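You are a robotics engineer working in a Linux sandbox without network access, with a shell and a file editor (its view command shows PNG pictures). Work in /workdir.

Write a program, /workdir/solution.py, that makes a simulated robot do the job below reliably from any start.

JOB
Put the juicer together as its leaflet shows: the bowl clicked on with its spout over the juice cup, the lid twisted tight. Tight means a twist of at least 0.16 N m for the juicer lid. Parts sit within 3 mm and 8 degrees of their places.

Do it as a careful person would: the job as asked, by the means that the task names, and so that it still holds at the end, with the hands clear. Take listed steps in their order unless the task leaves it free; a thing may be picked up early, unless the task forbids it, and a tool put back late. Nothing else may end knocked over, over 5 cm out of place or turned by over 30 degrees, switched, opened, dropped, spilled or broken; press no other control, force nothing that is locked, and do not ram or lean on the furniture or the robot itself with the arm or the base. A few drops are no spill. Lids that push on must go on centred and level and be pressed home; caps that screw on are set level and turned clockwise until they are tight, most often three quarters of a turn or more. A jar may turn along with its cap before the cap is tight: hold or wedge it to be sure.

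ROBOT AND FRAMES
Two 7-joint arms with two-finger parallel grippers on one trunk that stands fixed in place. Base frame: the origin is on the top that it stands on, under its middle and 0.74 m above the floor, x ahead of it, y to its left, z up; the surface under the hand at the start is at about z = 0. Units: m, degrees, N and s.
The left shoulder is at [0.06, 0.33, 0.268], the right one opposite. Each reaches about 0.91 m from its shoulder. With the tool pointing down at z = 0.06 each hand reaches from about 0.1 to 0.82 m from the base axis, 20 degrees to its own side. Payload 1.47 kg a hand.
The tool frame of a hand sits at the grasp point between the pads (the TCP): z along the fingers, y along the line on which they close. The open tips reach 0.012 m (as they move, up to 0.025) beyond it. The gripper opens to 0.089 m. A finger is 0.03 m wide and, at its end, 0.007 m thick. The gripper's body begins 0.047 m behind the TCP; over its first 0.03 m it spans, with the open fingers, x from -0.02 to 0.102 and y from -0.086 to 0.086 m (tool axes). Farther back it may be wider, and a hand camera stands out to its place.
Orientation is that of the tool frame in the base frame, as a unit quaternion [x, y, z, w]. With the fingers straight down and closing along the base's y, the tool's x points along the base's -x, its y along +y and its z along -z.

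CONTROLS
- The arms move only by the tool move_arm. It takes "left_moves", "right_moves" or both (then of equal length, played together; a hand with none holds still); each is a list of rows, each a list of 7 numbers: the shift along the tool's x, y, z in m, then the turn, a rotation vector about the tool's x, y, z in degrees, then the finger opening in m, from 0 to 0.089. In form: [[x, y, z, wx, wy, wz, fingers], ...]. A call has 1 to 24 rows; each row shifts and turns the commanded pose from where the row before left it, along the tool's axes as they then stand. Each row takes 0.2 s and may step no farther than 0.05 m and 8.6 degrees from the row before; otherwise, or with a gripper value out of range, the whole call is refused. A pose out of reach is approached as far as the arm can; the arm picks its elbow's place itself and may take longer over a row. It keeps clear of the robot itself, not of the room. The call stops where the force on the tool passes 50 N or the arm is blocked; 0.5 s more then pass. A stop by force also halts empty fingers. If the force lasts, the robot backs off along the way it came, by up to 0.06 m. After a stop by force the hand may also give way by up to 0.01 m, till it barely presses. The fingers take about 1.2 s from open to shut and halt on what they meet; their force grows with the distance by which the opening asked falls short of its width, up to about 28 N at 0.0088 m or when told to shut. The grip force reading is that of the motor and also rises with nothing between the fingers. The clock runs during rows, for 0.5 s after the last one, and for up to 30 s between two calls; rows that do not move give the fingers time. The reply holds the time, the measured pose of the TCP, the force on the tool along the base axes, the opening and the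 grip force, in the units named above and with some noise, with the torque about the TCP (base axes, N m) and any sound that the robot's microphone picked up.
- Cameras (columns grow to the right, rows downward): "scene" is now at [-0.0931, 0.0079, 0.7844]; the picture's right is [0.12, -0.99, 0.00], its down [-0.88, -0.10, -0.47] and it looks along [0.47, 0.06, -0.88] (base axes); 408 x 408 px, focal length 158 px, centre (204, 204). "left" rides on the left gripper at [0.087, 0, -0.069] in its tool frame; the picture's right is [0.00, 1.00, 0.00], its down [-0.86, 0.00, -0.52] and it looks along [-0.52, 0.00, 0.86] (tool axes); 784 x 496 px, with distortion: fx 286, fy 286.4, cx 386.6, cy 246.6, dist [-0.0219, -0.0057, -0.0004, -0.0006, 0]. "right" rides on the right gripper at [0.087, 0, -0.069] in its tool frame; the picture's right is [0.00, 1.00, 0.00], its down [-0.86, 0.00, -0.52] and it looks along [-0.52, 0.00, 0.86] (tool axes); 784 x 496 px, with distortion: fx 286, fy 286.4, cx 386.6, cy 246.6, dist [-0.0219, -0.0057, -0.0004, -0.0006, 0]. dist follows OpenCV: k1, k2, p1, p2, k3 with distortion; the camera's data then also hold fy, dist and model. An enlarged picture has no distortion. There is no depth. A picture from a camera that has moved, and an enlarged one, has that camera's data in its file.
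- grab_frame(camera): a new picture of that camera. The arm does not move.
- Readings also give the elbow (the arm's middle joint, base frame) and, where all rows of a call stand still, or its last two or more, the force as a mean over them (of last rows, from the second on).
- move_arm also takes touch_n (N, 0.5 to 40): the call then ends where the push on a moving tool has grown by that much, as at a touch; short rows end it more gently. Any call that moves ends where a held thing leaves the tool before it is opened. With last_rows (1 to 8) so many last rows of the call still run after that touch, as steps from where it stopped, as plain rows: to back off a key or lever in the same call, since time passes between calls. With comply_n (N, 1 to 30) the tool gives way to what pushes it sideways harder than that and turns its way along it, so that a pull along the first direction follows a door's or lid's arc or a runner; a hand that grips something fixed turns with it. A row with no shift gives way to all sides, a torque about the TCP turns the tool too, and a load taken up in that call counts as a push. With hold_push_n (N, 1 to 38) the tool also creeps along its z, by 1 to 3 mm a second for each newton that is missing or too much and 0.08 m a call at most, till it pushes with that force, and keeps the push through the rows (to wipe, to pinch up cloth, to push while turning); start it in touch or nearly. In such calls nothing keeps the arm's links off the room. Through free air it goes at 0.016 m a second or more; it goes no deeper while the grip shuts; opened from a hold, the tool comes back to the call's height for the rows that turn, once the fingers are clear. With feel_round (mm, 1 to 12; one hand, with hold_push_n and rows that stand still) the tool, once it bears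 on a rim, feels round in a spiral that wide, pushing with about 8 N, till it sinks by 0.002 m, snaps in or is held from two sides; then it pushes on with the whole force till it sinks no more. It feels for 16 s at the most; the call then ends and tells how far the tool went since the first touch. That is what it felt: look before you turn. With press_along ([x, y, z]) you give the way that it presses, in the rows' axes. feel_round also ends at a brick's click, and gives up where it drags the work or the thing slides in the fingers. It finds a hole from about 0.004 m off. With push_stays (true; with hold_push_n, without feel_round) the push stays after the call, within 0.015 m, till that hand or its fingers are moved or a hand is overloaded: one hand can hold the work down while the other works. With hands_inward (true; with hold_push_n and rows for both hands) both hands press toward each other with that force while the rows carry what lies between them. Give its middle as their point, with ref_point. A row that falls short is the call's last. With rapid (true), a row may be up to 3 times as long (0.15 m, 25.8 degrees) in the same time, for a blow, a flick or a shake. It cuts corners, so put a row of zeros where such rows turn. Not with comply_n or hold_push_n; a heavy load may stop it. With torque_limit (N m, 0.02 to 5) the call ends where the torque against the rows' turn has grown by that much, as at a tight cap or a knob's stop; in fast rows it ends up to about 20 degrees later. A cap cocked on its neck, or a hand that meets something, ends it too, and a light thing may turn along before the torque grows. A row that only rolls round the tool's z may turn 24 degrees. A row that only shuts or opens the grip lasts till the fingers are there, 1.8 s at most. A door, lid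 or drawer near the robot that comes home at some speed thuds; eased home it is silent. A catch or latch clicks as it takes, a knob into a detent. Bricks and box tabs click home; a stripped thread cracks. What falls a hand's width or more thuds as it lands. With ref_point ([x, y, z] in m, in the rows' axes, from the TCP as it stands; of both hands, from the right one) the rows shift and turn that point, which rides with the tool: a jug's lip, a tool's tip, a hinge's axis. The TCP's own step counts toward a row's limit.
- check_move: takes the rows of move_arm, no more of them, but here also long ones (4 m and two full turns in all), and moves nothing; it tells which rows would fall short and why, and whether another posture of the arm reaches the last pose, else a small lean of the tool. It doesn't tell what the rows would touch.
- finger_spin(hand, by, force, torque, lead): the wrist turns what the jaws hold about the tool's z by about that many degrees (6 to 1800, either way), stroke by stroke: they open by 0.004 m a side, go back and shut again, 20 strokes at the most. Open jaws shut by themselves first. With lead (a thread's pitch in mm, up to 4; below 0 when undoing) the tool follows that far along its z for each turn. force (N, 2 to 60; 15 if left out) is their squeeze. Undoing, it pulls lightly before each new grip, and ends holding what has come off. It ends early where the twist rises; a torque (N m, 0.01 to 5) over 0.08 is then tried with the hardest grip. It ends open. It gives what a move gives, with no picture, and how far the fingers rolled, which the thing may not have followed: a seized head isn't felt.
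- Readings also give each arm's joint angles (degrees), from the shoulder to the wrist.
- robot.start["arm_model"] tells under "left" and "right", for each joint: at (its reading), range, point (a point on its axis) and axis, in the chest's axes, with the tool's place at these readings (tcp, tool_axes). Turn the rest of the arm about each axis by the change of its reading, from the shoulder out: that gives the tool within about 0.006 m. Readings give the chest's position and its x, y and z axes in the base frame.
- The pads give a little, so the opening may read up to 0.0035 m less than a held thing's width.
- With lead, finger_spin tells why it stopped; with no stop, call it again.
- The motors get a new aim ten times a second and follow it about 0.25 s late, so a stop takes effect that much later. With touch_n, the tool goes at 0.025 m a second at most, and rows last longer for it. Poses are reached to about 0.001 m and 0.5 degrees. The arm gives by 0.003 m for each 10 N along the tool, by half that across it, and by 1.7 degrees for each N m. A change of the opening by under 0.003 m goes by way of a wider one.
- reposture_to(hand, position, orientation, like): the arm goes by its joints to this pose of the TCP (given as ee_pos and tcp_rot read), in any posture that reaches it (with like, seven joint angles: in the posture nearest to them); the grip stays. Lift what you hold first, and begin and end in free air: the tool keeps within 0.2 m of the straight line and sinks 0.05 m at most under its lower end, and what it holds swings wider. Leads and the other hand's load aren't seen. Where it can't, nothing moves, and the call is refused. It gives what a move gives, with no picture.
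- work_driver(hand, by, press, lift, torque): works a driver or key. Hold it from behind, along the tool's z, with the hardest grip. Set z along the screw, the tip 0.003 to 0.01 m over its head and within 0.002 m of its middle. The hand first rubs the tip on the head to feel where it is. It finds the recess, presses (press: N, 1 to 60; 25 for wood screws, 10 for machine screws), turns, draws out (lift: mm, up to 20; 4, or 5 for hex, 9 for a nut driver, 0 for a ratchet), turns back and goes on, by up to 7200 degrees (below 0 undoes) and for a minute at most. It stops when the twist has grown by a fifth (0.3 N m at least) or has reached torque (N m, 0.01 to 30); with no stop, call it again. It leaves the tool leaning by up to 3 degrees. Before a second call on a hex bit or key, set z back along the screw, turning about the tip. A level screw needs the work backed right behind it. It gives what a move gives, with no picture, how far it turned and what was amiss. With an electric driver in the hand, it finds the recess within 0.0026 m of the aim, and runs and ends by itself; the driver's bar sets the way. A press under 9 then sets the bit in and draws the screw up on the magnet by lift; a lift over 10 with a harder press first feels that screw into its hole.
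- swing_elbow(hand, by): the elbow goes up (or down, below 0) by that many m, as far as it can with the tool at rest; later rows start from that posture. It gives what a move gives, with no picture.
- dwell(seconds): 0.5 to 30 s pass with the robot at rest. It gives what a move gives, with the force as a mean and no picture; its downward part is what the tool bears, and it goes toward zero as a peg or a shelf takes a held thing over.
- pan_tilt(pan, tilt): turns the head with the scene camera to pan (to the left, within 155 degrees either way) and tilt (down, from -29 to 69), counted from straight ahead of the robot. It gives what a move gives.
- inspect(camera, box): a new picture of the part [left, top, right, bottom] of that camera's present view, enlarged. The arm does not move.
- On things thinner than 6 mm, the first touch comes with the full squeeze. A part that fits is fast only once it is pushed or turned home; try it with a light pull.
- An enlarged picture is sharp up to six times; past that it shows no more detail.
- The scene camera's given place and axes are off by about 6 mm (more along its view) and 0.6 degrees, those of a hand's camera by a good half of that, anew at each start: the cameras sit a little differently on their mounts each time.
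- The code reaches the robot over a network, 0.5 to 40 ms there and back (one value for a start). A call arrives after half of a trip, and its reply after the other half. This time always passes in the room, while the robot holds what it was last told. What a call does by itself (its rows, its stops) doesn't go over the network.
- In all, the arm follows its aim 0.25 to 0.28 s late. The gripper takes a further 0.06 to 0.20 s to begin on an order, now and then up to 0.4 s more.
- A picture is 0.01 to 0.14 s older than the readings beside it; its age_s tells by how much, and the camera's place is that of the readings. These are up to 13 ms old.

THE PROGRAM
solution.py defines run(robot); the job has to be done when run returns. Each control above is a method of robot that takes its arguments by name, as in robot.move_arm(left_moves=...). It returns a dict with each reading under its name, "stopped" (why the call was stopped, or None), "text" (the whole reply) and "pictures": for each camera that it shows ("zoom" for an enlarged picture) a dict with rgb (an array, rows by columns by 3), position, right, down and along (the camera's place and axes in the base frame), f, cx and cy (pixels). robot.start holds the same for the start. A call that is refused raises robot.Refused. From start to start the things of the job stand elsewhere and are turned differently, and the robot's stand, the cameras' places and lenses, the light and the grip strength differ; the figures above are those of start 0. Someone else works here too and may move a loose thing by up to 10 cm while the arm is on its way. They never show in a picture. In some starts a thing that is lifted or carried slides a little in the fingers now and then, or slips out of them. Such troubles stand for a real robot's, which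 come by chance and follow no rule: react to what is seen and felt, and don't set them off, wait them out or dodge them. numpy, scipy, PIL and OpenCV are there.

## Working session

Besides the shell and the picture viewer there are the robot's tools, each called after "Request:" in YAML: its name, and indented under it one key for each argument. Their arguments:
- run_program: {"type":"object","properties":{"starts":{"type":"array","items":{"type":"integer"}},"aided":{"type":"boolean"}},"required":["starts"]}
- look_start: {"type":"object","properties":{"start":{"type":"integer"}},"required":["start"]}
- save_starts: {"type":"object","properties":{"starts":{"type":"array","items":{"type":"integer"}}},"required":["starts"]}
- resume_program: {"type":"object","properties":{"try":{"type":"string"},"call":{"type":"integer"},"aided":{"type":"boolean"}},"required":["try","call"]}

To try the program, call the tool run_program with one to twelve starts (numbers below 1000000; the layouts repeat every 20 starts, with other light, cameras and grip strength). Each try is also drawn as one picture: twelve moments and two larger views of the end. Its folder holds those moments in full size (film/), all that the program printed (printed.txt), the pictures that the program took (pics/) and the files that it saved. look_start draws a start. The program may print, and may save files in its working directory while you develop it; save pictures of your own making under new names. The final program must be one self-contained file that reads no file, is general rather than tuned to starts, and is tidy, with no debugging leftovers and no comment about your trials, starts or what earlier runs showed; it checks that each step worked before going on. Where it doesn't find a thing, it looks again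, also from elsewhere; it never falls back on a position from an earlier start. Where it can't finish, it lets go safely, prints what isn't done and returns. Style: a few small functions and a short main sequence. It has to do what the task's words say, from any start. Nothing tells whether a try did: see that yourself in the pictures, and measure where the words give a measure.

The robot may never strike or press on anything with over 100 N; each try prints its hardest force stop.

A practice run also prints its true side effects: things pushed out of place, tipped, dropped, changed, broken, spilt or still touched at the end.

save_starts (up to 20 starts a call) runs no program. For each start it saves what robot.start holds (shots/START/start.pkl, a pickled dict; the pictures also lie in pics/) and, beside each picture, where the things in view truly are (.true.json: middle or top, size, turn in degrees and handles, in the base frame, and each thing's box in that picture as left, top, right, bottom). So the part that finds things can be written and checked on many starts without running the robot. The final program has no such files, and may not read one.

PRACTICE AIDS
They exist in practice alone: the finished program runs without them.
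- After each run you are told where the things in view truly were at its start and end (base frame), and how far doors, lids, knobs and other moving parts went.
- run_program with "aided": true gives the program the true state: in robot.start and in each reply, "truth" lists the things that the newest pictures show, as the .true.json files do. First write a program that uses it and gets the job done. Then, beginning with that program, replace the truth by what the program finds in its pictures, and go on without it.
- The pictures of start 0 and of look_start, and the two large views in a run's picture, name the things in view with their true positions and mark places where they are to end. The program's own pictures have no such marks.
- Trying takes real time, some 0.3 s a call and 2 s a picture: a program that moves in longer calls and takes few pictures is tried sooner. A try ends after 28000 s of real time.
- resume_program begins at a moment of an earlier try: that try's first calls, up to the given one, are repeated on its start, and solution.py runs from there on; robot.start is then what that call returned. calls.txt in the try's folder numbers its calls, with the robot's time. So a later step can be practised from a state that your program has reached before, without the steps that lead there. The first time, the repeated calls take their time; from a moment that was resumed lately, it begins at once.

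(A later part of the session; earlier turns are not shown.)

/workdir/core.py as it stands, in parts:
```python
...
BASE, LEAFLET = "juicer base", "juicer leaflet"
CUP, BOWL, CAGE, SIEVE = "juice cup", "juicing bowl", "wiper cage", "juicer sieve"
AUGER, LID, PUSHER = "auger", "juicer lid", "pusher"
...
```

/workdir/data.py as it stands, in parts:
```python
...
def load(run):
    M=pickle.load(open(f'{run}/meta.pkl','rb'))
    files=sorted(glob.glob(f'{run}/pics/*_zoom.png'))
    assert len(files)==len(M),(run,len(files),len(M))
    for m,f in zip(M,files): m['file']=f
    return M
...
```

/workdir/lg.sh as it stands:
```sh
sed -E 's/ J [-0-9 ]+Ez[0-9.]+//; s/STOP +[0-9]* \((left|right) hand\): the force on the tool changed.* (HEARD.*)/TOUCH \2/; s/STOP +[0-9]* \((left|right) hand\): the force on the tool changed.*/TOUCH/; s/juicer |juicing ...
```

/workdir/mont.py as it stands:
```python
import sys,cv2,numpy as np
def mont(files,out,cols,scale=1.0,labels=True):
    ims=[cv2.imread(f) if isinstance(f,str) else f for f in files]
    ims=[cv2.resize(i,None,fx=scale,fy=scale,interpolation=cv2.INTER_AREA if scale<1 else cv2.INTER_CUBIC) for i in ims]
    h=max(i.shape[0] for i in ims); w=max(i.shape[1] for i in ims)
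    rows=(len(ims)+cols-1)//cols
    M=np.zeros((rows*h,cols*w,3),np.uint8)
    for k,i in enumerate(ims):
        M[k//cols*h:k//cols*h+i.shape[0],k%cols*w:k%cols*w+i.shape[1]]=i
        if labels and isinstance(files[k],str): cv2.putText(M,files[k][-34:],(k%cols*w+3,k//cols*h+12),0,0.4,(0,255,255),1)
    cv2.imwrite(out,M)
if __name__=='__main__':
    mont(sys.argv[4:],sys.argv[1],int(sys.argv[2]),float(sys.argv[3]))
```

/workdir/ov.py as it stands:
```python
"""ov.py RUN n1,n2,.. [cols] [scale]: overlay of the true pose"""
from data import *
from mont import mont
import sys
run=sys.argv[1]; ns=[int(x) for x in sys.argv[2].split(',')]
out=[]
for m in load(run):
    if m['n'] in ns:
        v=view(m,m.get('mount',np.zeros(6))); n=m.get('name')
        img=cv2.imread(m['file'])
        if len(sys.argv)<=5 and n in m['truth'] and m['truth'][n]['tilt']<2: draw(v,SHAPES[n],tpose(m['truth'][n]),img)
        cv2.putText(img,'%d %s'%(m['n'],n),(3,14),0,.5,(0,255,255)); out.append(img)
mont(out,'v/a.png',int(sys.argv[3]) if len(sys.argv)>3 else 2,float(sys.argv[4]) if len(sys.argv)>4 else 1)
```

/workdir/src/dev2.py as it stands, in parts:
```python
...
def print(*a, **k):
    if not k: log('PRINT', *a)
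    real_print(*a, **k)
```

Request:
run_program:
  starts: [1,7,9,12,13]
  aided: true

```text
start 1: the program ran to its end; ended at 409 s after 258 calls; force stops 0; side effects: none; picture: runs/027_start1/film.png
truly, at the start (base frame, m): juicer base middle [0.241, 0.175, 0.066], turned -31.0 degrees; wiper cage middle [0.366, 0.589, 0.042], turned -90.0 degrees; juicer sieve middle [0.445, -0.305, 0.043], turned -89.0 degrees; auger middle [0.177, -0.004, 0.039], turned -122.0 degrees; pusher middle [0.168, 0.494, 0.042], turned 107.0 degrees; juice cup middle [0.244, 0.601, 0.037], turned -9.0 degrees; juicing bowl middle [0.419, -0.184, 0.047], turned -89.0 degrees; juicer lid middle [0.362, 0.459, 0.041], turned -90.0 degrees; juicer leaflet middle [0.5, 0.139, 0.133], turned -90.0 degrees; right juicer tray middle [0.344, -0.232, 0.006], turned -89.0 degrees
truly, at the end (base frame, m): juicer base middle [0.241, 0.175, 0.066], turned -31.0 degrees; wiper cage middle [0.259, 0.207, 0.142], turned -172.0 degrees; juicer sieve middle [0.258, 0.207, 0.143], turned -31.0 degrees; pusher middle [0.259, 0.207, 0.226], turned 23.0 degrees; juice cup middle [0.208, 0.121, 0.042], turned -67.0 degrees; juicing bowl middle [0.264, 0.176, 0.143], turned -31.0 degrees; juicer lid middle [0.26, 0.207, 0.211], turned 166.0 degrees; right juicer tray middle [0.344, -0.232, 0.006], turned -89.0 degrees
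the juice cup is in place
the juicing bowl is in place
the wiper cage is in place
the juicer sieve is in place
the auger is in place
the juicer lid is in place
the pusher is in place

start 7: the program ran to its end; ended at 287 s after 168 calls; force stops 0; side effects: none; picture: runs/027_start7/film.png
truly, at the start (base frame, m): juicer base middle [0.191, 0.107, 0.066], turned 49.0 degrees; wiper cage middle [0.426, 0.499, 0.042], turned -13.0 degrees; juicer sieve middle [0.32, -0.427, 0.043], turned -67.0 degrees; auger middle [0.541, -0.304, 0.039], turned 115.0 degrees; pusher middle [0.24, 0.447, 0.042], turned -105.0 degrees; juice cup middle [0.267, 0.346, 0.037], turned -104.0 degrees; juicing bowl middle [0.293, -0.25, 0.047], turned -165.0 degrees; juicer lid middle [0.408, 0.351, 0.041], turned -90.0 degrees; juicer leaflet middle [0.496, 0.05, 0.133], turned -90.0 degrees; right juicer tray middle [0.351, -0.33, 0.006], turned -95.0 degrees; left juicer tray middle [0.313, 0.415, 0.006], turned -90.0 degrees
truly, at the end (base frame, m): juicer base middle [0.191, 0.107, 0.066], turned 49.0 degrees; wiper cage middle [0.426, 0.499, 0.042], turned -13.0 degrees; juicer sieve middle [0.32, -0.427, 0.043], turned -67.0 degrees; auger middle [0.541, -0.304, 0.039], turned 115.0 degrees; pusher middle [0.24, 0.447, 0.042], turned -105.0 degrees; juice cup middle [0.267, 0.346, 0.037], turned -104.0 degrees; juicing bowl middle [0.293, -0.25, 0.047], turned -165.0 degrees; juicer lid middle [0.408, 0.351, 0.041], turned -90.0 degrees; right juicer tray middle [0.351, -0.33, 0.006], turned -95.0 degrees; left juicer tray middle [0.313, 0.415, 0.006], turned -90.0 degrees
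Not done: juice cup, juicing bowl, wiper cage, juicer sieve, auger, juicer lid, pusher, as the base cannot be measured

start 9: the program ran to its end; ended at 490 s after 318 calls; force stops 0; side effects: none; picture: runs/027_start9/film.png
truly, at the start (base frame, m): juicer base middle [0.299, 0.154, 0.066], turned 134.0 degrees; wiper cage middle [0.476, 0.528, 0.042], turned -90.0 degrees; juicer sieve middle [0.413, -0.362, 0.043], turned -70.0 degrees; auger middle [0.28, -0.352, 0.043], turned -79.0 degrees; pusher middle [0.348, 0.359, 0.042], turned 34.0 degrees; juice cup middle [0.304, 0.541, 0.037], turned 179.0 degrees; juicing bowl middle [0.325, -0.211, 0.047], turned -89.0 degrees; juicer lid middle [0.472, 0.398, 0.041], turned -90.0 degrees; juicer leaflet middle [0.546, 0.1, 0.133], turned -90.0 degrees; right juicer tray middle [0.358, -0.265, 0.006], turned -90.0 degrees; left juicer tray middle [0.376, 0.463, 0.006], turned -90.0 degrees
truly, at the end (base frame, m): juicer base middle [0.299, 0.154, 0.066], turned 134.0 degrees; wiper cage middle [0.272, 0.129, 0.142], turned -171.0 degrees; juicer sieve middle [0.271, 0.129, 0.143], turned -8.0 degrees; pusher middle [0.273, 0.129, 0.226], turned -11.0 degrees; juice cup middle [0.344, 0.199, 0.042], turned -81.0 degrees; juicing bowl middle [0.276, 0.159, 0.143], turned 135.0 degrees; juicer lid middle [0.272, 0.129, 0.211], turned 118.0 degrees; left juicer tray middle [0.376, 0.463, 0.006], turned -90.0 degrees; right juicer tray middle [0.358, -0.265, 0.006], turned -90.0 degrees
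the juice cup is in place
the juicing bowl is in place
the wiper cage has left the fingers; trying again
the wiper cage is in place
the juicer sieve is in place
the auger is in place
the bowl does not click; trying again
the bowl does not click; trying again
the juicer lid is in place
the pusher is in place

start 12: the program ran to its end; ended at 371 s after 231 calls; force stops 0; side effects: none; picture: runs/027_start12/film.png
truly, at the start (base frame, m): juicer base middle [0.293, 0.13, 0.066], turned 161.0 degrees; wiper cage middle [0.458, 0.53, 0.042], turned -90.0 degrees; juicer sieve middle [0.485, -0.278, 0.043], turned 114.0 degrees; auger middle [0.322, -0.326, 0.043], turned 78.0 degrees; pusher middle [0.403, 0.29, 0.038], turned 164.0 degrees; juice cup middle [0.346, 0.377, 0.037], turned -73.0 degrees; juicing bowl middle [0.283, -0.167, 0.047], turned 170.0 degrees; juicer lid middle [0.453, 0.4, 0.041], turned -90.0 degrees; juicer leaflet middle [0.546, 0.1, 0.133], turned -90.0 degrees; right juicer tray middle [0.352, -0.278, 0.006], turned -95.0 degrees
truly, at the end (base frame, m): juicer base middle [0.293, 0.13, 0.066], turned 161.0 degrees; wiper cage middle [0.282, 0.096, 0.142], turned -162.0 degrees; juicer sieve middle [0.281, 0.096, 0.143], turned 174.0 degrees; pusher middle [0.281, 0.095, 0.225], turned 119.0 degrees; juice cup middle [0.314, 0.19, 0.042], turned -25.0 degrees; juicing bowl middle [0.27, 0.124, 0.143], turned 162.0 degrees; juicer lid middle [0.281, 0.096, 0.21], turned 112.0 degrees; left juicer tray middle [0.358, 0.465, 0.006], turned -90.0 degrees; right juicer tray middle [0.352, -0.278, 0.006], turned -95.0 degrees
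the juice cup is in place
the juicing bowl is in place
the wiper cage is in place
the juicer sieve is in place
the auger is in place
the juicer lid is in place
the pusher is in place

start 13: the program ran to its end; ended at 426 s after 274 calls; force stops 0; side effects: none; picture: runs/027_start13/film.png
truly, at the start (base frame, m): juicer base middle [0.247, 0.011, 0.066], turned 128.0 degrees; wiper cage middle [0.458, 0.53, 0.042], turned -90.0 degrees; juicer sieve middle [0.248, -0.356, 0.043], turned 32.0 degrees; auger middle [0.302, -0.254, 0.043], turned 92.0 degrees; pusher middle [0.277, 0.18, 0.038], turned 85.0 degrees; juice cup middle [0.333, 0.295, 0.033], turned -41.0 degrees; juicing bowl middle [0.45, -0.283, 0.047], turned -20.0 degrees; juicer lid middle [0.453, 0.4, 0.041], turned -90.0 degrees; juicer leaflet middle [0.546, 0.1, 0.133], turned -90.0 degrees; right juicer tray middle [0.359, -0.274, 0.006], turned -89.0 degrees
truly, at the end (base frame, m): juicer base middle [0.247, 0.011, 0.066], turned 128.0 degrees; wiper cage middle [0.218, -0.011, 0.142], turned 174.0 degrees; juicer sieve middle [0.216, -0.011, 0.143], turned 119.0 degrees; pusher middle [0.218, -0.011, 0.226], turned 61.0 degrees; juice cup middle [0.297, 0.049, 0.042], turned -63.0 degrees; juicing bowl middle [0.225, 0.019, 0.143], turned 128.0 degrees; juicer lid middle [0.218, -0.011, 0.211], turned 160.0 degrees; left juicer tray middle [0.358, 0.465, 0.006], turned -90.0 degrees; right juicer tray middle [0.359, -0.274, 0.006], turned -89.0 degrees
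the fingers met something at the juice cup; trying again
the juice cup lies otherwise than it seemed; trying again
the juice cup is in place
the juicing bowl is in place
the wiper cage is in place
the juicer sieve is in place
the auger is in place
the juicer lid is in place
the pusher is in place
```

```bash
cd /workdir; W=150 bash lg.sh runs/027_start7 | grep -E "base|CAL|FAIL" | head -30; echo; W=170 bash lg.sh runs/027_start13 | grep -vE "park|calibrate|SIGHT base" | awk '/PLAN cup/{f=1} f' | head -24
```

```text
  FIND base None 0.62 (162.6 136.8 0.7 y50 t0.0) d(-0.9 5.9 0.7) dy1.3 !! Tt0
    EXAM base 0.64 (166.3 120.3 0.1 y49 t0.0) d(2.8 -10.6 0.1) dy0.1 !! Tt0
27 52s l measure_base>calibrate>travel (154.2 158.4 290.1 y17 t0.2) F [1.1, 0.8, 0.6] Tz -0.01 w88.5  
  SIGHT base (165.8 133.3 -2.4 y49 t0.0) d(2.3 2.4 -2.4) dy0.3 !! Tt0 [0.36, 0.61, 0.86, 0.81]
29 55s l measure_base>calibrate>travel (196.3 116.4 210.6 y82 t0.3) F [-0.5, 0.7, 0.4] Tz 0.04 w88.5  
  SIGHT base (162.4 133.8 -2.4 y48 t0.0) d(-1.0 2.8 -2.4) dy-0.8 !! Tt0 [0.34, 0.66, 0.8, 0.73]
31 58s l measure_base>calibrate>travel (184.0 155.6 289.5 y152 t0.3) F [-0.3, -1.2, -0.6] Tz 0.0 w88.5  
32 59s l measure_base>calibrate>travel>lift_elbow (184.0 155.4 289.6 y152 t0.3) F [0.4, -0.5, 0.7] Tz 0.01 w88.5  
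  SIGHT base (159.8 130.9 -2.4 y49 t0.0) d(-3.6 -0.1 -2.4) dy0.5 !! Tt0 [0.31, 0.75, 0.78, 0.77]
34 62s l measure_base>calibrate>travel (183.6 96.9 210.0 y-143 t0.1) F [-0.2, -0.3, 0.1] Tz 0.01 w88.5  
35 63s l measure_base>calibrate>travel>lift_elbow (183.6 96.6 210.2 y-143 t0.0) F [0.2, -0.5, -0.3] Tz -0.01 w88.5  
  SIGHT base (162.2 127.9 -2.6 y49 t0.0) d(-1.3 -3.1 -2.6) dy0.3 !! Tt0 [0.43, 0.85, 0.83, 0.78]
  CAL left [-1.4  -0.48 -3.65  0.17 -0.01 -0.19] d(-0.0 -0.2 0.0) dy1.3 Tt0
37 73s l measure_base>calibrate>make_way>park>travel (430.8 460.2 420.3 y180 t8.0) F [-0.5, -0.5, 0.5] Tz 0.03 w88.5  
38 74s l measure_base>calibrate>make_way>park>travel>lift_elbow (431.0 460.3 420.1 y180 t8.1) F [0.5, 1.2, -0.8] Tz -0.02 w88.5  
39 77s r measure_base>calibrate>travel (147.3 92.1 289.3 y157 t0.3) F [0.7, -0.2, -0.6] Tz 0.03 w88.9  
  SIGHT base (160.0 130.0 -5.5 y50 t0.0) d(-3.5 -1.0 -5.5) dy1.0 !! Tt0 [0.44, 0.76, 0.74, 0.72]
41 81s r measure_base>calibrate>travel (144.1 148.5 214.1 y-142 t0.4) F [-0.3, 0.6, -0.3] Tz 0.01 w88.9  
42 82s r measure_base>calibrate>travel (143.8 148.5 214.1 y-142 t0.3) F [-0.6, -0.2, 0.1] Tz -0.01 w88.9  
  SIGHT base (162.9 126.8 -5.3 y51 t0.0) d(-0.6 -4.1 -5.3) dy2.0 !! Tt0 [0.63, 0.83, 0.85, 0.82]
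44 85s r measure_base>calibrate>travel (127.0 115.1 289.4 y-68 t0.4) F [-0.2, -0.2, 0.0] Tz 0.0 w88.9  
  SIGHT base (166.6 128.3 -5.3 y50 t0.0) d(3.1 -2.6 -5.3) dy1.4 !! Tt0 [0.57, 0.82, 0.83, 0.83]
46 87s r measure_base>calibrate>travel (145.8 138.7 249.7 y-35 t0.2) F [-0.2, -0.6, 0.0] Tz 0.0 w88.9  
47 88s r measure_base>calibrate>travel (145.8 138.5 249.8 y-35 t0.2) F [-0.5, 0.2, -0.5] Tz 0.01 w88.9  
  FAIL calibrate the right hand did not get through [0.57, 0.82, 0.83, 0.83]
48 93s r measure_base>survey>overview>park>travel (431.7 -301.5 418.4 y180 t8.0) F [1.2, 0.8, 0.2] Tz -0.02 w88.9  
52 100s r measure_base>calibrate>travel (147.4 93.4 288.8 y158 t0.3) F [0.3, 0.6, 0.7] Tz -0.01 w88.9  
53 102s r measure_base>calibrate>travel>lift_elbow (147.6 93.4 288.8 y158 t0.3) F [0.3, -0.5, -0.4] Tz 0.03 w88.9  
  SIGHT base (160.0 130.0 -5.7 y50 t0.0) d(-3.4 -1.0 -5.7) dy0.7 !! Tt0 [0.45, 0.74, 0.75, 0.73]
55 105s r measure_base>calibrate>travel (144.4 149.9 214.5 y-141 t0.1) F [-0.3, 0.6, 0.5] Tz -0.02 w88.9  

PLAN cup left 0 (328.4 296.9 2.6 y93 t0.0) lean 10
49 101s l pick>travel (342.8 298.0 145.1 y173 t9.9) F [-0.3, -0.6, -1.0] Tz -0.03 w78.2  
50 102s l pick>travel (344.4 294.5 137.8 y173 t10.3) F [0.8, -0.6, 0.7] Tz 0.01 w78.2  
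  SIGHT cup (332.9 295.4 -0.3 y93 t0.0) d(-0.1 0.4 -0.3) Tt0 [0.48, 0.94, 0.93, 0.93, 0.91]
52 103s l pick (349.3 291.8 135.2 y173 t10.3) F [0.6, -0.3, 0.0] Tz 0.04 w78.2  
53 105s l pick (343.4 292.6 97.5 y173 t9.9) F [-0.3, 0.1, 0.4] Tz -0.02 w78.2  
54 106s l pick (341.6 293.7 82.7 y173 t9.8) F [0.2, -0.6, -0.4] Tz 0.01 w78.2 TOUCH
PRINT the fingers met something at the cup; trying again
55 108s l let_go (350.5 293.6 140.4 y173 t9.7) F [0.2, 0.1, -0.3] Tz 0.02 w78.2  
  FIND cup 0 0.04 (335.7 271.5 -1.4 y-43 t0.0) d(-26.3 47.5 -1.4) !! Tt0
  FIND cup 0.17 0.67 (362.4 225.1 0.4 y38 t0.0) d(0.4 1.1 0.4) Tt0
    EXAM cup 0.93 (363.1 225.8 68.4 y180 t180.0) d(1.1 1.8 2.4) !! Tt0
PLAN cup left 1 (363.1 225.8 68.4 y180 t180.0) lean 150
64 119s l pick>travel (362.5 268.5 152.2 y-91 t30.1) F [-0.3, 0.2, 0.2] Tz -0.03 w78.2  
65 120s l pick>travel (363.4 270.4 110.1 y-91 t29.8) F [0.3, 1.2, 0.0] Tz -0.01 w78.2  
  SIGHT cup (361.8 224.2 -0.3 y-21 t0.2) d(-0.1 0.1 -0.3) Tt0 [0.9, 0.88, 0.88, 0.93]
PRINT the cup lies otherwise than it seemed; trying again
67 122s l let_go (365.3 299.9 162.5 y-91 t29.7) F [0.4, 0.1, -0.7] Tz 0.01 w78.2  
PLAN cup left 0 (361.8 224.2 -0.3 y-21 t0.2) lean 10
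73 131s l pick>travel (372.6 232.2 149.4 y-131 t10.1) F [-1.0, -0.9, -0.7] Tz 0.02 w78.2  
74 132s l pick>travel (371.6 235.5 131.7 y-131 t10.2) F [0.0, -1.0, 0.1] Tz 0.01 w78.2  
  SIGHT cup (361.9 223.7 -0.4 y-21 t0.0) d(-0.1 -0.3 -0.4) Tt0 [0.91, 0.91, 0.92, 0.94, 0.88]
76 133s l pick (371.6 235.3 133.0 y-131 t10.1) F [0.0, -0.6, 0.5] Tz 0.02 w78.2  
77 135s l pick (369.0 234.4 98.0 y-132 t10.2) F [0.0, 0.1, -0.4] Tz 0.01 w78.2  
```

```bash
cd /workdir && W=170 bash lg.sh runs/027_start9 | grep -vE "park|calibrate|SIGHT base" | awk '/PLAN lid/{f=1} f' | head -70; for s in 1 9 12 13; do grep END runs/027_start$s/log.txt; done
```

```text
PLAN lid left 0 (476.7 395.9 2.4 y140 t0.0) lean 0
218 355s l pick>travel (476.9 394.1 149.1 y-119 t0.3) F [0.7, -0.2, -0.2] Tz 0.0 w71.6  
219 356s l pick>travel (475.2 394.9 135.4 y-119 t0.3) F [0.5, 0.6, -0.4] Tz -0.02 w71.6  
  SIGHT lid (472.0 397.7 4.3 y140 t0.0) d(-0.0 -0.3 0.3) Tt0 [0.41, 0.85, 0.85, 0.86]
221 357s l pick (470.5 397.5 137.5 y-119 t0.3) F [0.8, 0.2, 0.0] Tz 0.02 w71.6  
222 359s l pick (470.7 398.2 100.5 y-120 t0.2) F [-0.3, 0.1, 0.5] Tz -0.01 w71.6  
223 361s l pick (472.6 398.3 67.1 y-120 t0.2) F [0.6, 0.4, 0.1] Tz 0.0 w71.6  
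224 363s l pick>fingers (472.5 398.2 67.0 y-120 t0.1) F [-0.4, 0.3, 0.3] Tz -0.01 w46.1  
225 364s l  (472.1 399.5 87.1 y-120 t0.1) F [-0.2, -0.2, -0.4] Tz 0.02 w46.1  
226 369s l lower>size_up>travel (366.9 75.8 277.9 y-95 t0.2) F [0.2, -1.4, -0.6] Tz -0.01 w46.1  
  JUICER True d(0.5 -0.5 0.0) dy1.7 Tt0 [0.71, 0.68, 0.72]
228 371s l lower>travel (272.2 124.8 277.9 y-94 t0.3) F [-0.3, -0.5, -1.7] Tz 0.03 w46.1  
  LOAD lid (272.3 123.8 214.5 y166 t0.3) d(0.5 -1.2 -0.5) Tt0 [0.57, 0.7, 0.75] slid 1.5
230 373s l lower (270.9 132.4 256.6 y-95 t0.3) F [-0.1, -0.2, -1.0] Tz -0.04 w46.1  
  LOAD lid (271.6 131.4 193.3 y165 t0.4) d(0.5 -0.4 0.3) Tt0 [0.87, 0.84, 0.86] slid 0.1
232 375s l lower (273.0 128.7 253.3 y-94 t0.5) F [0.7, 0.3, 0.1] Tz 0.02 w46.1  
233 377s l lower (273.0 129.3 242.8 y-94 t0.3) F [-0.5, 0.0, -0.5] Tz -0.01 w45.3  
234 378s l press (273.0 129.6 241.4 y-94 t0.6) F [-4.0, -0.2, 2.6] Tz -0.01 w45.3  
235 379s l tighten>press (273.5 129.4 240.4 y-106 t0.4) F [-1.1, 0.6, 2.1] Tz 0.02 w45.3  HEARD pop
236 381s l tighten>click>press (273.5 129.3 240.4 y-106 t0.4) F [-3.5, 2.0, 9.0] Tz -0.01 w45.3  
237 382s l tighten>click>press (273.6 129.3 240.3 y-106 t0.3) F [-5.8, 4.2, 12.6] Tz 0.03 w45.3  
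238 384s l tighten>click>press (273.8 129.2 237.5 y-106 t0.3) F [-7.4, 5.8, 20.5] Tz 0.02 w45.3  
PRINT the bowl does not click; trying again
239 386s l let_go>fingers (273.3 129.7 237.4 y-106 t0.3) F [0.2, 0.2, -0.1] Tz -0.01 w52.0  
240 387s l let_go>fingers (273.3 129.5 237.5 y-106 t0.3) F [-0.4, 0.7, -0.3] Tz -0.01 w61.7  
241 388s l let_go (273.1 129.9 289.3 y-106 t0.2) F [-0.6, 0.2, -0.6] Tz -0.03 w61.7  
  ON lid ('(-0.3 -1.5 3.6 y0 t0.3)', 'd(0.7 0.0 -0.4) Tt0', True) [0.89, 0.88, 0.88]
PLAN lid left 0 (273.5 129.0 176.6 y136 t0.3) lean 0
244 393s l pick>travel (275.4 128.6 308.3 y136 t0.5) F [0.4, 1.0, -0.1] Tz -0.02 w70.8  
  SIGHT lid (273.1 129.6 176.9 y136 t0.0) d(0.1 0.6 -0.1) Tt0 [0.93, 0.93, 0.93, 0.92]
246 394s l pick (273.9 129.1 308.2 y136 t0.2) F [0.1, -0.4, 0.6] Tz -0.01 w70.8  
247 396s l pick (274.5 129.5 273.9 y136 t0.1) F [0.4, 0.0, 0.3] Tz 0.01 w70.8  
248 398s l pick (273.9 131.0 239.6 y136 t0.1) F [-0.7, 0.6, 0.1] Tz 0.02 w70.8  
249 400s l pick>fingers (273.2 130.6 240.1 y136 t0.1) F [-1.4, -1.1, 3.3] Tz 0.02 w46.3  
250 402s l press (273.1 130.4 240.0 y136 t0.1) F [-2.0, 0.2, 5.9] Tz 0.02 w46.3  
251 403s l click>press (273.3 130.2 239.9 y136 t0.3) F [-5.3, -1.1, 8.8] Tz 0.01 w46.1  
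252 405s l click>press (273.3 130.1 239.8 y135 t0.5) F [-7.4, 0.7, 14.8] Tz -0.02 w46.1  
253 406s l click>press (274.0 129.3 236.1 y135 t0.5) F [-5.7, 0.0, 18.3] Tz -0.05 w46.1  
PRINT the bowl does not click; trying again
254 408s l let_go>fingers (273.7 129.7 236.0 y135 t0.5) F [0.9, -0.4, 0.3] Tz 0.02 w51.6  
255 409s l let_go>fingers (273.7 129.7 236.0 y135 t0.5) F [0.2, 0.1, -0.4] Tz -0.02 w61.8  
256 410s l let_go (274.2 131.2 287.7 y135 t0.2) F [0.0, -0.5, 0.9] Tz 0.03 w61.8  
  ON lid ('(0.6 -0.9 4.3 y0 t0.2)', 'd(-0.5 -0.9 0.3) Tt0', True) [0.53, 0.93, 0.93]
PLAN lid left 0 (272.5 129.2 177.3 y136 t0.2) lean 0
259 412s l pick>travel (271.3 127.4 309.2 y136 t0.4) F [-0.6, -0.1, -0.2] Tz 0.01 w70.5  
  SIGHT lid (272.7 129.2 176.9 y136 t0.0) d(-0.3 -0.8 -0.1) Tt0 [0.94, 0.94, 0.94, 0.92]
261 413s l pick (272.0 130.0 309.1 y136 t0.2) F [0.3, 0.1, 1.1] Tz 0.0 w70.5  
262 415s l pick (271.6 130.0 274.6 y136 t0.2) F [-0.3, 0.4, 0.5] Tz 0.0 w70.5  
263 417s l pick (272.6 128.3 240.2 y136 t0.2) F [0.7, 0.1, -0.5] Tz 0.01 w70.5  
264 419s l pick>fingers (272.5 128.4 240.2 y136 t0.2) F [-0.3, 0.1, 0.7] Tz -0.01 w46.4  HEARD snap
265 420s l press (272.5 128.3 240.2 y136 t0.2) F [-2.2, 1.8, 4.7] Tz -0.03 w46.4  
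266 421s l tighten>press (272.4 128.3 239.9 y124 t0.3) F [-2.1, 0.8, 4.5] Tz 0.01 w46.4  
267 422s l tighten>press (272.2 128.4 239.5 y112 t0.3) F [-1.8, 1.2, 4.3] Tz 0.07 w46.4  
268 423s l tighten>press (272.2 128.4 239.3 y100 t0.3) F [-1.6, 1.4, 4.4] Tz 0.01 w46.4  
269 424s l tighten>press (272.1 128.4 239.0 y88 t0.2) F [-5.2, 1.5, 5.5] Tz 0.05 w46.4  
270 425s l tighten>press (272.0 128.5 238.9 y76 t0.3) F [-4.5, 1.7, 5.1] Tz 0.05 w46.4  
271 426s l tighten>press (271.9 128.5 238.7 y64 t0.2) F [-5.1, 0.4, 4.9] Tz 0.02 w46.4  
272 427s l tighten>press (271.8 128.6 238.4 y52 t0.2) F [-4.3, 1.2, 2.9] Tz 0.04 w46.4  
273 428s l tighten>press (271.9 128.6 238.1 y40 t0.2) F [-5.7, 1.0, 4.8] Tz 0.06 w46.4  
274 429s l tighten>press (271.8 128.7 237.9 y28 t0.2) F [-4.2, 0.9, 5.3] Tz -0.01 w46.4  
275 430s l tighten>press (271.8 128.8 237.6 y16 t0.3) F [-3.3, 0.6, 2.4] Tz 0.06 w46.4  
276 430s l tighten>press (271.9 128.8 237.3 y4 t0.2) F [-4.7, 1.7, 5.2] Tz 0.05 w46.4  
277 432s l tighten>fingers (271.8 128.8 237.3 y4 t0.2) F [0.7, -0.2, 0.3] Tz -0.01 w70.8  
278 436s l tighten (272.3 128.0 235.0 y124 t0.1) F [0.2, -0.2, 0.6] Tz 0.02 w70.2  
279 438s l tighten>fingers (272.7 128.2 235.1 y124 t0.1) F [0.0, 0.2, 0.3] Tz 0.03 w45.4  
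280 439s l tighten>press (272.6 128.1 234.8 y112 t0.1) F [-2.4, 2.1, 6.7] Tz 0.08 w45.4  
281 440s l tighten>press (272.5 128.1 234.6 y100 t0.2) F [-4.7, 1.7, 5.1] Tz 0.2 w45.4  
282 441s l tighten>press (272.5 128.1 234.5 y96 t0.2) F [-5.1, 1.0, 5.5] Tz 0.24 w45.4  
283 442s l tighten>press (272.3 128.0 234.5 y92 t0.2) F [-4.8, 2.5, 5.0] Tz 0.31 w45.4  
284 443s l let_go>fingers (272.2 128.0 234.4 y92 t0.1) F [-0.2, 0.1, -0.4] Tz 0.01 w51.7  
END  cup 0.5/0 t0 bowl 0.8/0 t0 dy0 cage 1.1/0 t0 ieve 1.9/0 t0 uger 1.1/0 t0  lid 0.7/1 t0 sher 1.1/1 t0
END  cup 1.1/0 t0 bowl 0.7/0 t0 dy1 cage 0.8/0 t0 ieve 1.8/0 t0 uger 1.0/0 t0  lid 0.8/1 t0 sher 0.4/1 t0
END  cup 0.3/-0 t0 bowl 0.9/-0 t0 dy1 cage 1.0/-0 t0 ieve 0.5/-0 t0 uger 1.0/-0 t0  lid 0.5/-0 t0 sher 0.5/-0 t0
END  cup 1.1/0 t0 bowl 1.5/0 t0 dy0 cage 0.5/0 t0 ieve 2.3/0 t0 uger 0.5/0 t0  lid 0.5/1 t0 sher 0.5/1 t0
```

```bash
cd /workdir && python - <<'EOF'
from data import *
for m in load('runs/027_start9'):
    if 225<m['n']<300:
        t=m['truth']; print(m['n'],m['stack'][-30:],[(n[-4:],t[n]['centre'],t[n]['foot_top_z'],t[n]['yaw'],t[n]['tilt']) for n in (BASE,BOWL,LID)])
EOF
grep -h "  CAL" runs/02[1-7]*/log.txt | sed -E 's/.*dy/dy/; s/ .*//' | sort -t y -k2 -g | tr '\n' ' '; echo; grep -B3 -A2 "HEARD pop" runs/02*/log.txt | sed -E 's/ J [-0-9 ]+Ez[0-9.]+//; s/runs\///; s/\/log.txt//' | cut -c1-170 | head -40
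```

```text
227 lower>size_up>look>picture [('base', [0.298, 0.154, 0.066], [0.0, 0.131], 134.0, 0), ('bowl', [0.275, 0.159, 0.143], [0.1, 0.185], 136.0, 0), (' lid', [0.367, 0.076, 0.252], [0.214, 0.289], -65.0, 0)]
229 lower>see_load>look>picture [('base', [0.298, 0.154, 0.066], [0.0, 0.131], 134.0, 0), ('bowl', [0.275, 0.159, 0.143], [0.1, 0.185], 136.0, 0), (' lid', [0.272, 0.125, 0.252], [0.214, 0.289], -64.0, 0)]
231 lower>see_load>look>picture [('base', [0.298, 0.154, 0.066], [0.0, 0.131], 134.0, 0), ('bowl', [0.275, 0.159, 0.143], [0.1, 0.185], 136.0, 0), (' lid', [0.271, 0.132, 0.23], [0.193, 0.268], -65.0, 0)]
242 eck>see_on_juicer>look>picture [('base', [0.298, 0.154, 0.066], [0.0, 0.131], 134.0, 0), ('bowl', [0.277, 0.16, 0.143], [0.1, 0.185], 134.0, 0), (' lid', [0.273, 0.129, 0.214], [0.177, 0.251], -79.0, 0)]
245 pick>sight>look>picture [('base', [0.298, 0.154, 0.066], [0.0, 0.131], 134.0, 0), ('bowl', [0.277, 0.16, 0.143], [0.1, 0.185], 134.0, 0), (' lid', [0.273, 0.129, 0.214], [0.177, 0.251], -79.0, 0)]
257 eck>see_on_juicer>look>picture [('base', [0.298, 0.154, 0.066], [0.0, 0.131], 134.0, 0), ('bowl', [0.277, 0.16, 0.143], [0.1, 0.185], 135.0, 0), (' lid', [0.273, 0.13, 0.214], [0.177, 0.251], -79.0, 0)]
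260 pick>sight>look>picture [('base', [0.298, 0.154, 0.066], [0.0, 0.131], 134.0, 0), ('bowl', [0.277, 0.16, 0.143], [0.1, 0.185], 135.0, 0), (' lid', [0.273, 0.13, 0.214], [0.177, 0.251], -79.0, 0)]
287 eck>see_on_juicer>look>picture [('base', [0.299, 0.154, 0.066], [0.0, 0.131], 134.0, 0), ('bowl', [0.276, 0.159, 0.143], [0.1, 0.185], 135.0, 0), (' lid', [0.272, 0.129, 0.211], [0.174, 0.248], 118.0, 0)]
290 pick>sight>look>picture [('base', [0.299, 0.154, 0.066], [0.0, 0.131], 134.0, 0), ('bowl', [0.276, 0.159, 0.143], [0.1, 0.185], 135.0, 0), (' lid', [0.272, 0.129, 0.211], [0.174, 0.248], 118.0, 0)]
297 lower>size_up>look>picture [('base', [0.299, 0.154, 0.066], [0.0, 0.131], 134.0, 0), ('bowl', [0.276, 0.159, 0.143], [0.1, 0.185], 135.0, 0), (' lid', [0.272, 0.129, 0.211], [0.174, 0.248], 118.0, 0)]
dy-2.5 dy-1.7 dy-1.7 dy-1.5 dy-1.1 dy-0.9 dy-0.7 dy-0.6 dy-0.5 dy-0.5 dy-0.3 dy-0.3 dy-0.3 dy-0.3 dy-0.2 dy-0.1 dy-0.1 dy-0.0 dy-0.0 dy0.0 dy0.1 dy0.1 dy0.1 dy0.1 dy0.1 dy0.1 dy0.1 dy0.2 dy0.4 dy0.5 dy0.5 dy0.6 dy0.8 dy0.8 dy1.1 dy1.2 dy1.2 dy1.3 dy1.4 dy1.4 dy1.4 
021_start1-330 444s l tighten>press (264.5 208.3 236.4 y-161 t10.7) F [-4.1, 2.9, 0.7] Tz 0.02 w45.5  
021_start1-331 445s l tighten>press (264.8 207.6 236.0 y-173 t10.7) F [-4.3, 2.6, 4.7] Tz 0.03 w45.5  
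021_start1-332 446s l tighten>press (265.0 206.7 235.8 y175 t10.7) F [-0.4, 3.1, 0.9] Tz -0.04 w45.5  
021_start1:333 447s l tighten>press (265.3 204.4 235.4 y163 t10.6) F [-0.3, 2.2, 3.3] Tz 0.04 w45.5  HEARD pop
021_start1-334 448s l tighten>click>press (265.3 204.6 235.4 y163 t10.6) F [-3.4, 2.7, 7.7] Tz -0.02 w45.5  
021_start1-335 450s l tighten>click>press (265.4 204.6 235.3 y163 t10.7) F [-5.2, 2.7, 12.7] Tz 0.0 w45.5  
--
021_start3-265 379s r pick (305.9 137.0 269.8 y-113 t0.2) F [-0.5, -0.4, 0.4] Tz -0.01 w71.0  
021_start3-266 381s r pick (308.6 135.7 234.3 y-113 t0.2) F [0.6, -0.7, 0.6] Tz 0.01 w71.0  
021_start3-267 383s r pick>fingers (306.5 136.7 235.0 y-113 t0.3) F [-3.7, 0.8, 0.4] Tz -0.04 w46.4  
021_start3:268 384s r  (308.2 136.2 252.8 y-113 t0.5) F [-0.1, 0.4, -3.9] Tz 0.02 w46.4  HEARD pop
021_start3-269 385s r lower>travel (308.8 135.6 274.7 y-113 t0.3) F [0.3, 0.9, -4.6] Tz -0.01 w46.4  
021_start3-270 389s r lower>travel (309.6 136.8 278.0 y7 t0.0) F [0.3, 0.7, -4.0] Tz -0.01 w46.4  
--
021_start4-  LOAD juicer lid (344.1 206.5 192.6 y146 t0.3) d(0.1 -0.3 -0.4) Tt0 [0.85, 0.87, 0.89] slid 0.2
021_start4-  JUICER True d(0.2 -0.8 0.0) dy0.0 Tt0 [0.75, 0.64]
021_start4-313 429s l lower (343.8 207.9 253.1 y-84 t0.1) F [0.4, 0.0, -1.2] Tz 0.0 w45.4  
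021_start4:314 431s l lower (341.6 208.9 240.5 y-84 t0.1) F [0.8, -0.1, -2.5] Tz 0.02 w45.4 STOP  8 (left hand): the force on the tool changed by as much as was asked; th
021_start4-315 432s l lower (342.2 209.4 240.7 y-84 t0.5) F [0.0, 0.1, -4.0] Tz 0.0 w45.4  
021_start4-316 434s l press (342.8 208.5 240.5 y-84 t0.5) F [-1.2, 0.9, 4.4] Tz -0.04 w45.4  HEARD snap
--
027_start9-109 189s l pick (223.7 116.4 218.9 y105 t0.2) F [0.7, 0.4, -0.4] Tz -0.03 w30.1  
027_start9-110 191s l pick (223.4 116.1 184.2 y105 t0.4) F [0.9, -0.8, -0.5] Tz 0.04 w30.1  
027_start9-111 192s l pick>fingers (224.6 116.4 184.2 y105 t0.1) F [7.1, 1.1, 0.4] Tz 0.08 w4.9  
027_start9:112 193s l  (224.1 116.8 202.9 y104 t0.2) F [-0.3, -0.7, -1.7] Tz 0.01 w5.0  HEARD pop
027_start9-113 194s l lower>size_up>travel (224.0 116.4 216.5 y104 t0.3) F [0.9, 0.0, -2.2] Tz -0.01 w5.0  
027_start9-114 196s l lower>size_up>travel (308.9 181.8 245.8 y106 t0.2) F [0.3, -1.0, -2.3] Tz 0.0 w5.0  
--
027_start9-232 375s l lower (273.0 128.7 253.3 y-94 t0.5) F [0.7, 0.3, 0.1] Tz 0.02 w46.1  
027_start9-233 377s l lower (273.0 129.3 242.8 y-94 t0.3) F [-0.5, 0.0, -0.5] Tz -0.01 w45.3  
027_start9-234 378s l press (273.0 129.6 241.4 y-94 t0.6) F [-4.0, -0.2, 2.6] Tz -0.01 w45.3  
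027_start9:235 379s l tighten>press (273.5 129.4 240.4 y-106 t0.4) F [-1.1, 0.6, 2.1] Tz 0.02 w45.3  HEARD pop
027_start9-236 381s l tighten>click>press (273.5 129.3 240.4 y-106 t0.4) F [-3.5, 2.0, 9.0] Tz -0.01 w45.3  
027_start9-237 382s l tighten>click>press (273.6 129.3 240.3 y-106 t0.3) F [-5.8, 4.2, 12.6] Tz 0.03 w45.3  
```

```bash
cd /workdir && W=170 bash lg.sh runs/027_start9 | awk '/PLAN bowl/{f=1} f' | grep -vE "pick" | sed -n 1,32p; grep -h "HEARD snap" runs/02*/log.txt | sed -E 's/^[0-9]+ [0-9]+s . //; s/\(.*\) F//; s/ Tz.*//' | sort | tr '\n' ';'
```

```text
PLAN bowl right 0 (346.1 -192.4 1.3 y-86 t0.0) lean 0
  SIGHT bowl (348.8 -193.1 3.3 y-89 t0.0) d(0.6 -1.0 -0.7) dy-0.1 Tt0 [0.34, 0.89, 0.89, 0.9, 0.9, 0.9, 0.91]
82 146s r  (388.0 -159.6 108.9 y-49 t0.3) F [0.1, -0.2, -1.3] Tz 0.01 w4.9  
83 151s r lower>size_up>travel (215.2 -19.1 245.0 y176 t0.1) F [-0.1, 0.9, -1.9] Tz 0.04 w4.9  
84 153s r lower>size_up>travel>lift_elbow (215.2 -19.3 245.1 y176 t0.1) F [-0.1, -0.2, -1.9] Tz 0.02 w4.9  
  JUICER True d(-1.9 -3.7 0.0) dy1.4 !! Tt0 [0.43, 0.52, 0.66]
86 156s r lower>travel (268.7 73.0 245.1 y175 t0.2) F [0.7, 0.8, -2.0] Tz 0.01 w4.9  
  LOAD bowl (272.2 121.2 158.8 y137 t0.6) d(-0.8 -2.0 0.8) dy1.4 Tt1 [0.56, 0.67, 0.81] slid 2.6
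88 158s r lower (264.8 76.0 225.3 y173 t0.7) F [-0.7, 0.2, -2.1] Tz -0.03 w4.9  
  LOAD bowl (270.1 125.0 140.0 y135 t0.2) d(-0.9 -1.4 -0.0) dy1.2 Tt0 [0.7, 0.7, 0.68] slid 0.5
90 159s r lower (266.2 76.0 222.5 y173 t0.7) F [0.1, -0.4, -1.1] Tz -0.01 w4.9  
91 161s r lower (265.5 76.5 212.6 y174 t1.0) F [0.5, 0.0, 0.8] Tz -0.02 w4.9 TOUCH
92 162s r lower (265.6 74.8 220.0 y174 t0.1) F [-0.8, 0.5, -2.3] Tz 0.04 w4.9  
93 164s r lower (266.3 76.7 213.3 y174 t0.4) F [-0.4, 1.0, -1.1] Tz -0.01 w4.9 TOUCH
94 165s r lower (266.8 75.6 220.3 y173 t0.3) F [-0.1, -0.1, -2.0] Tz 0.02 w4.9  
95 166s r lower (265.2 75.5 215.8 y173 t0.3) F [-0.4, -0.2, -0.5] Tz 0.01 w4.9 TOUCH
96 167s r lower (266.1 75.5 220.3 y174 t0.7) F [0.8, 0.9, -1.8] Tz 0.02 w4.9  
97 169s r lower (266.9 77.9 209.9 y173 t0.7) F [-0.5, 1.1, -1.6] Tz 0.02 w4.9  
98 172s r lower (267.2 77.9 186.4 y174 t0.7) F [-1.1, 2.8, -0.7] Tz 0.11 w4.9  
99 173s r press (267.0 79.3 185.0 y174 t0.7) F [-1.6, 5.8, 1.8] Tz 0.05 w4.9  HEARD snap
100 175s r let_go>fingers (267.0 79.3 185.0 y174 t0.6) F [0.1, -0.6, 0.1] Tz -0.01 w10.9  
101 176s r let_go>fingers (267.0 79.3 184.9 y174 t0.6) F [0.1, 1.1, 0.1] Tz 0.0 w21.9  
102 178s r let_go (267.7 75.3 242.8 y174 t0.6) F [0.3, -0.1, -1.4] Tz 0.03 w21.9  
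  ON bowl ('(1.2 -3.2 -0.3 y0 t0.1)', 'd(-0.2 -1.3 -0.3) dy0.8 Tt0', False) [0.49, 0.78, 0.79]
104 181s r plan>make_way>park>travel (428.1 -301.5 419.1 y180 t7.9) F [-0.1, -0.3, -0.4] Tz -0.01 w21.9  
PLAN bowl left 0 (272.3 128.0 99.7 y136 t0.1) lean 0
  SIGHT bowl (272.2 127.9 100.1 y135 t0.0) d(-0.2 -1.4 0.1) dy-0.5 Tt0 [0.87, 0.86, 0.86, 0.86, 0.86, 0.86, 0.8]
112 193s l  (224.1 116.8 202.9 y104 t0.2) F [-0.3, -0.7, -1.7] Tz 0.01 w5.0  HEARD pop
113 194s l lower>size_up>travel (224.0 116.4 216.5 y104 t0.3) F [0.9, 0.0, -2.2] Tz -0.01 w5.0  
114 196s l lower>size_up>travel (308.9 181.8 245.8 y106 t0.2) F [0.3, -1.0, -2.3] Tz 0.0 w5.0  
  JUICER True d(-0.3 -0.1 0.0) dy1.4 Tt0 [0.49, 0.88, 0.88]
116 199s l lower>travel (222.2 117.0 244.3 y105 t0.1) F [0.3, 0.0, -1.7] Tz 0.01 w5.0  
click>press  [-2.4, -4.6, 7.9];click>press  [-2.7, 4.4, 6.2];click>press  [-4.6, 3.9, 6.7];click>press  [-4.8, 1.9, 8.7];click>press  [-5.1, -5.6, 7.7];click>press  [0.0, 3.3, 6.2];click>press  [0.1, -3.1, 7.5];click>press  [0.1, -7.9, 8.1];pick>fingers  [-0.3, 0.1, 0.7];press  [-0.2, -4.5, 3.9];press  [-0.7, -4.2, 2.5];press  [-0.9, 1.4, 2.2];press  [-1.2, 0.9, 4.4];press  [-1.3, -2.1, 2.9];press  [-1.6, 0.9, 2.4];press  [-1.6, 5.8, 1.8];press  [1.1, 1.4, 1.4];press  [3.6, 3.0, 3.6];press>send  [-3.5, 1.1, 2.4];
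```

```bash
cd /workdir && python ov.py runs/027_start9 85,115 2 1; grep -h "JUICER" runs/02[347]*/log.txt | sed -E 's/ +JUICER //; s/Tt0 //' | awk '{gsub(/[d(\)]/,"",$2); e=sqrt($2*$2+$3*$3); if(e>1.2) print}' | head -20; grep -h "JUICER" runs/02[347]*/log.txt | wc -l
```

```text
True -0.5 1.1 0.0) dy0.5 [0.89, 0.86, 0.83]
True -0.7 1.1 0.0) dy170.6 [0.71, 0.86, 0.45]
True -0.6 1.2 0.0) dy0.3 [0.73, 0.75, 0.74]
True -0.8 1.1 0.0) dy0.3 [0.79, 0.8, 0.78]
True -0.6 1.5 0.0) dy0.3 [0.71, 0.72, 0.77]
True -0.9 1.0 0.0) dy0.3 [0.73, 0.71, 0.72]
True -0.5 1.6 0.0) dy0.3 [0.72, 0.72, 0.74]
True -0.7 1.0 0.0) dy-0.0 [0.84, 0.84, 0.61]
True -1.2 0.8 0.0) dy0.0 [0.77, 0.77, 0.76]
True -0.7 1.9 0.0) dy0.0 [0.68, 0.77, 0.65]
True -0.4 1.7 0.0) dy0.0 [0.82, 0.83, 0.68]
True -1.0 0.8 0.0) dy0.0 [0.74, 0.76, 0.76]
True -1.4 1.5 0.0) dy0.0 [0.71, 0.76, 0.71]
True -0.9 0.8 0.0) dy0.0 [0.71, 0.77, 0.74]
True -1.8 -0.1 0.0) dy0.0 [0.89, 0.9, 0.92]
True -0.7 1.3 0.0) dy0.6 [0.54, 0.84, 0.81]
True -0.9 1.2 0.0) dy-0.3 [0.71, 0.87, 0.88]
True -1.1 1.0 0.0) dy0.1 [0.73, 0.73, 0.71]
True -1.0 0.9 0.0) dy0.1 [0.72, 0.7, 0.66]
True -1.9 -3.7 0.0) dy1.4 !! [0.43, 0.52, 0.66]
129
```

View /workdir/v/a.png

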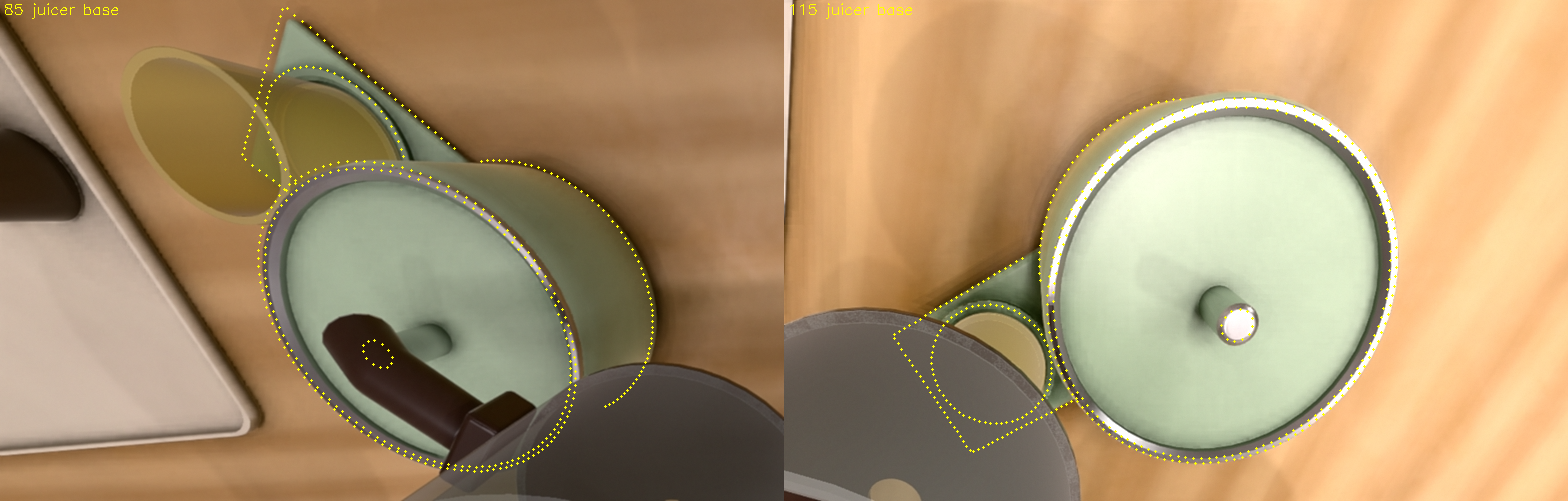

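```bash
cd /workdir && grep -H "  CAL" runs/02[347]*/log.txt | sed -E 's/runs\///; s/\/log.txt: +CAL//; s/ +/ /g; s/Tt0//'
```

```text
023_start1 left [ 2.08 -0.87 0.7 0.06 0.3 0.04] d(-0.5 0.9 0.0) dy1.2 
023_start1 right [ 0.91 -4.07 5.96 -0.24 0.63 0.02] d(-0.8 1.6 0.0) dy0.2 
023_start3 left [-1.25 -1.01 4.38 -0.01 -0.25 0.42] d(-0.3 -0.3 0.0) dy-1.7 
023_start3 right [-0.92 1.3 0.88 0.19 -0.09 -0.08] d(0.3 -0.1 0.0) dy-1.7 
024_start1 left [ 1.91 -0.78 0.65 0.08 0.39 -0.16] d(-0.6 1.0 0.0) dy0.5 
024_start1 right [ 1.01 -2.73 5.95 0.11 0.58 -0.45] d(-1.0 2.2 0.0) dy-0.3 
024_start10 left [-0.2 2.21 -6.84 -0.32 -0.42 -0.21] d(0.5 -0.3 0.0) dy-0.2 
024_start10 right [-4.69 1.28 5.97 -0.04 0.23 -0.25] d(0.7 0.4 0.0) dy-0.3 
024_start11 left [-1.35 2.19 -6.08 -0.03 0.09 -0.06] d(-0.2 0.5 0.0) dy0.8 
024_start11 right [ 4.24 -3.09 5.42 0.25 0.09 -0.06] d(-0.2 0.9 0.0) dy-1.1 
024_start12 left [ 3.35 -5.03 -2.85 -0.09 -0.62 0.08] d(-0.1 -0.1 0.0) dy0.1 
024_start12 right [-1.22 1.06 6.04 -0.56 -0.07 0.34] d(-0.2 0.4 0.0) dy0.0 
024_start13 left [-2.66 -0.88 -1.66 0.52 0.28 -0.2 ] d(0.0 0.9 0.0) dy0.1 
024_start13 right [-0.55 0.3 -4.89 0.25 0.28 0.44] d(-0.5 0.5 0.0) dy-0.3 
024_start7 left [-1.32 -0.73 -3.69 0.11 -0.05 -0.17] d(0.1 -0.1 0.0) dy1.4 
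024_start7 right [-2.55 -0.59 -6.01 -0.09 0.01 0.4 ] d(0.3 -0.3 0.0) dy1.4 
024_start8 left [ 3.97 1.07 6.17 -0.07 0.08 0.5 ] d(0.2 0.5 0.0) dy0.1 
024_start8 right [-1.08 1.91 -4.57 -0.12 -0.33 0.24] d(-0.2 0.9 0.0) dy-1.5 
024_start9 left [-0.09 2.03 3.08 -0.32 -0.18 -0.35] d(-0.2 -0.2 0.0) dy0.1 
024_start9 right [-0.77 -2.36 -4.18 -0.25 0.26 0.1 ] d(-0.6 -1.2 0.0) dy0.5 
027_start1 left [ 2.17 -1.31 0.7 -0.02 0.28 -0.01] d(-0.4 0.9 0.0) dy1.2 
027_start1 right [ 1.81 -4.03 5.52 -0.19 0.47 -0.19] d(-0.7 1.8 0.0) dy-0.0 
027_start12 left [ 3.48 -5.06 -3.3 -0.09 -0.66 0.13] d(0.0 0.1 0.0) dy0.1 
027_start12 right [-1.84 1.74 6.26 -0.41 0.07 0.2 ] d(-0.4 0.5 0.0) dy0.6 
027_start13 left [-2.31 -1.22 -1.56 0.47 0.24 -0.33] d(0.2 0.7 0.0) dy-0.1 
027_start13 right [-0.7 0.46 -4.79 0.28 0.32 0.52] d(-0.5 0.3 0.0) dy-0.3 
027_start7 left [-1.4 -0.48 -3.65 0.17 -0.01 -0.19] d(-0.0 -0.2 0.0) dy1.3 
027_start9 left [ 0.43 2.56 3.04 -0.17 -0.27 -0.3 ] d(-0.1 -0.4 0.0) dy0.1 
027_start9 right [-0.6 -1.75 -4.13 -0.02 0.26 -0.31] d(-0.3 -0.8 0.0) dy1.4 
```

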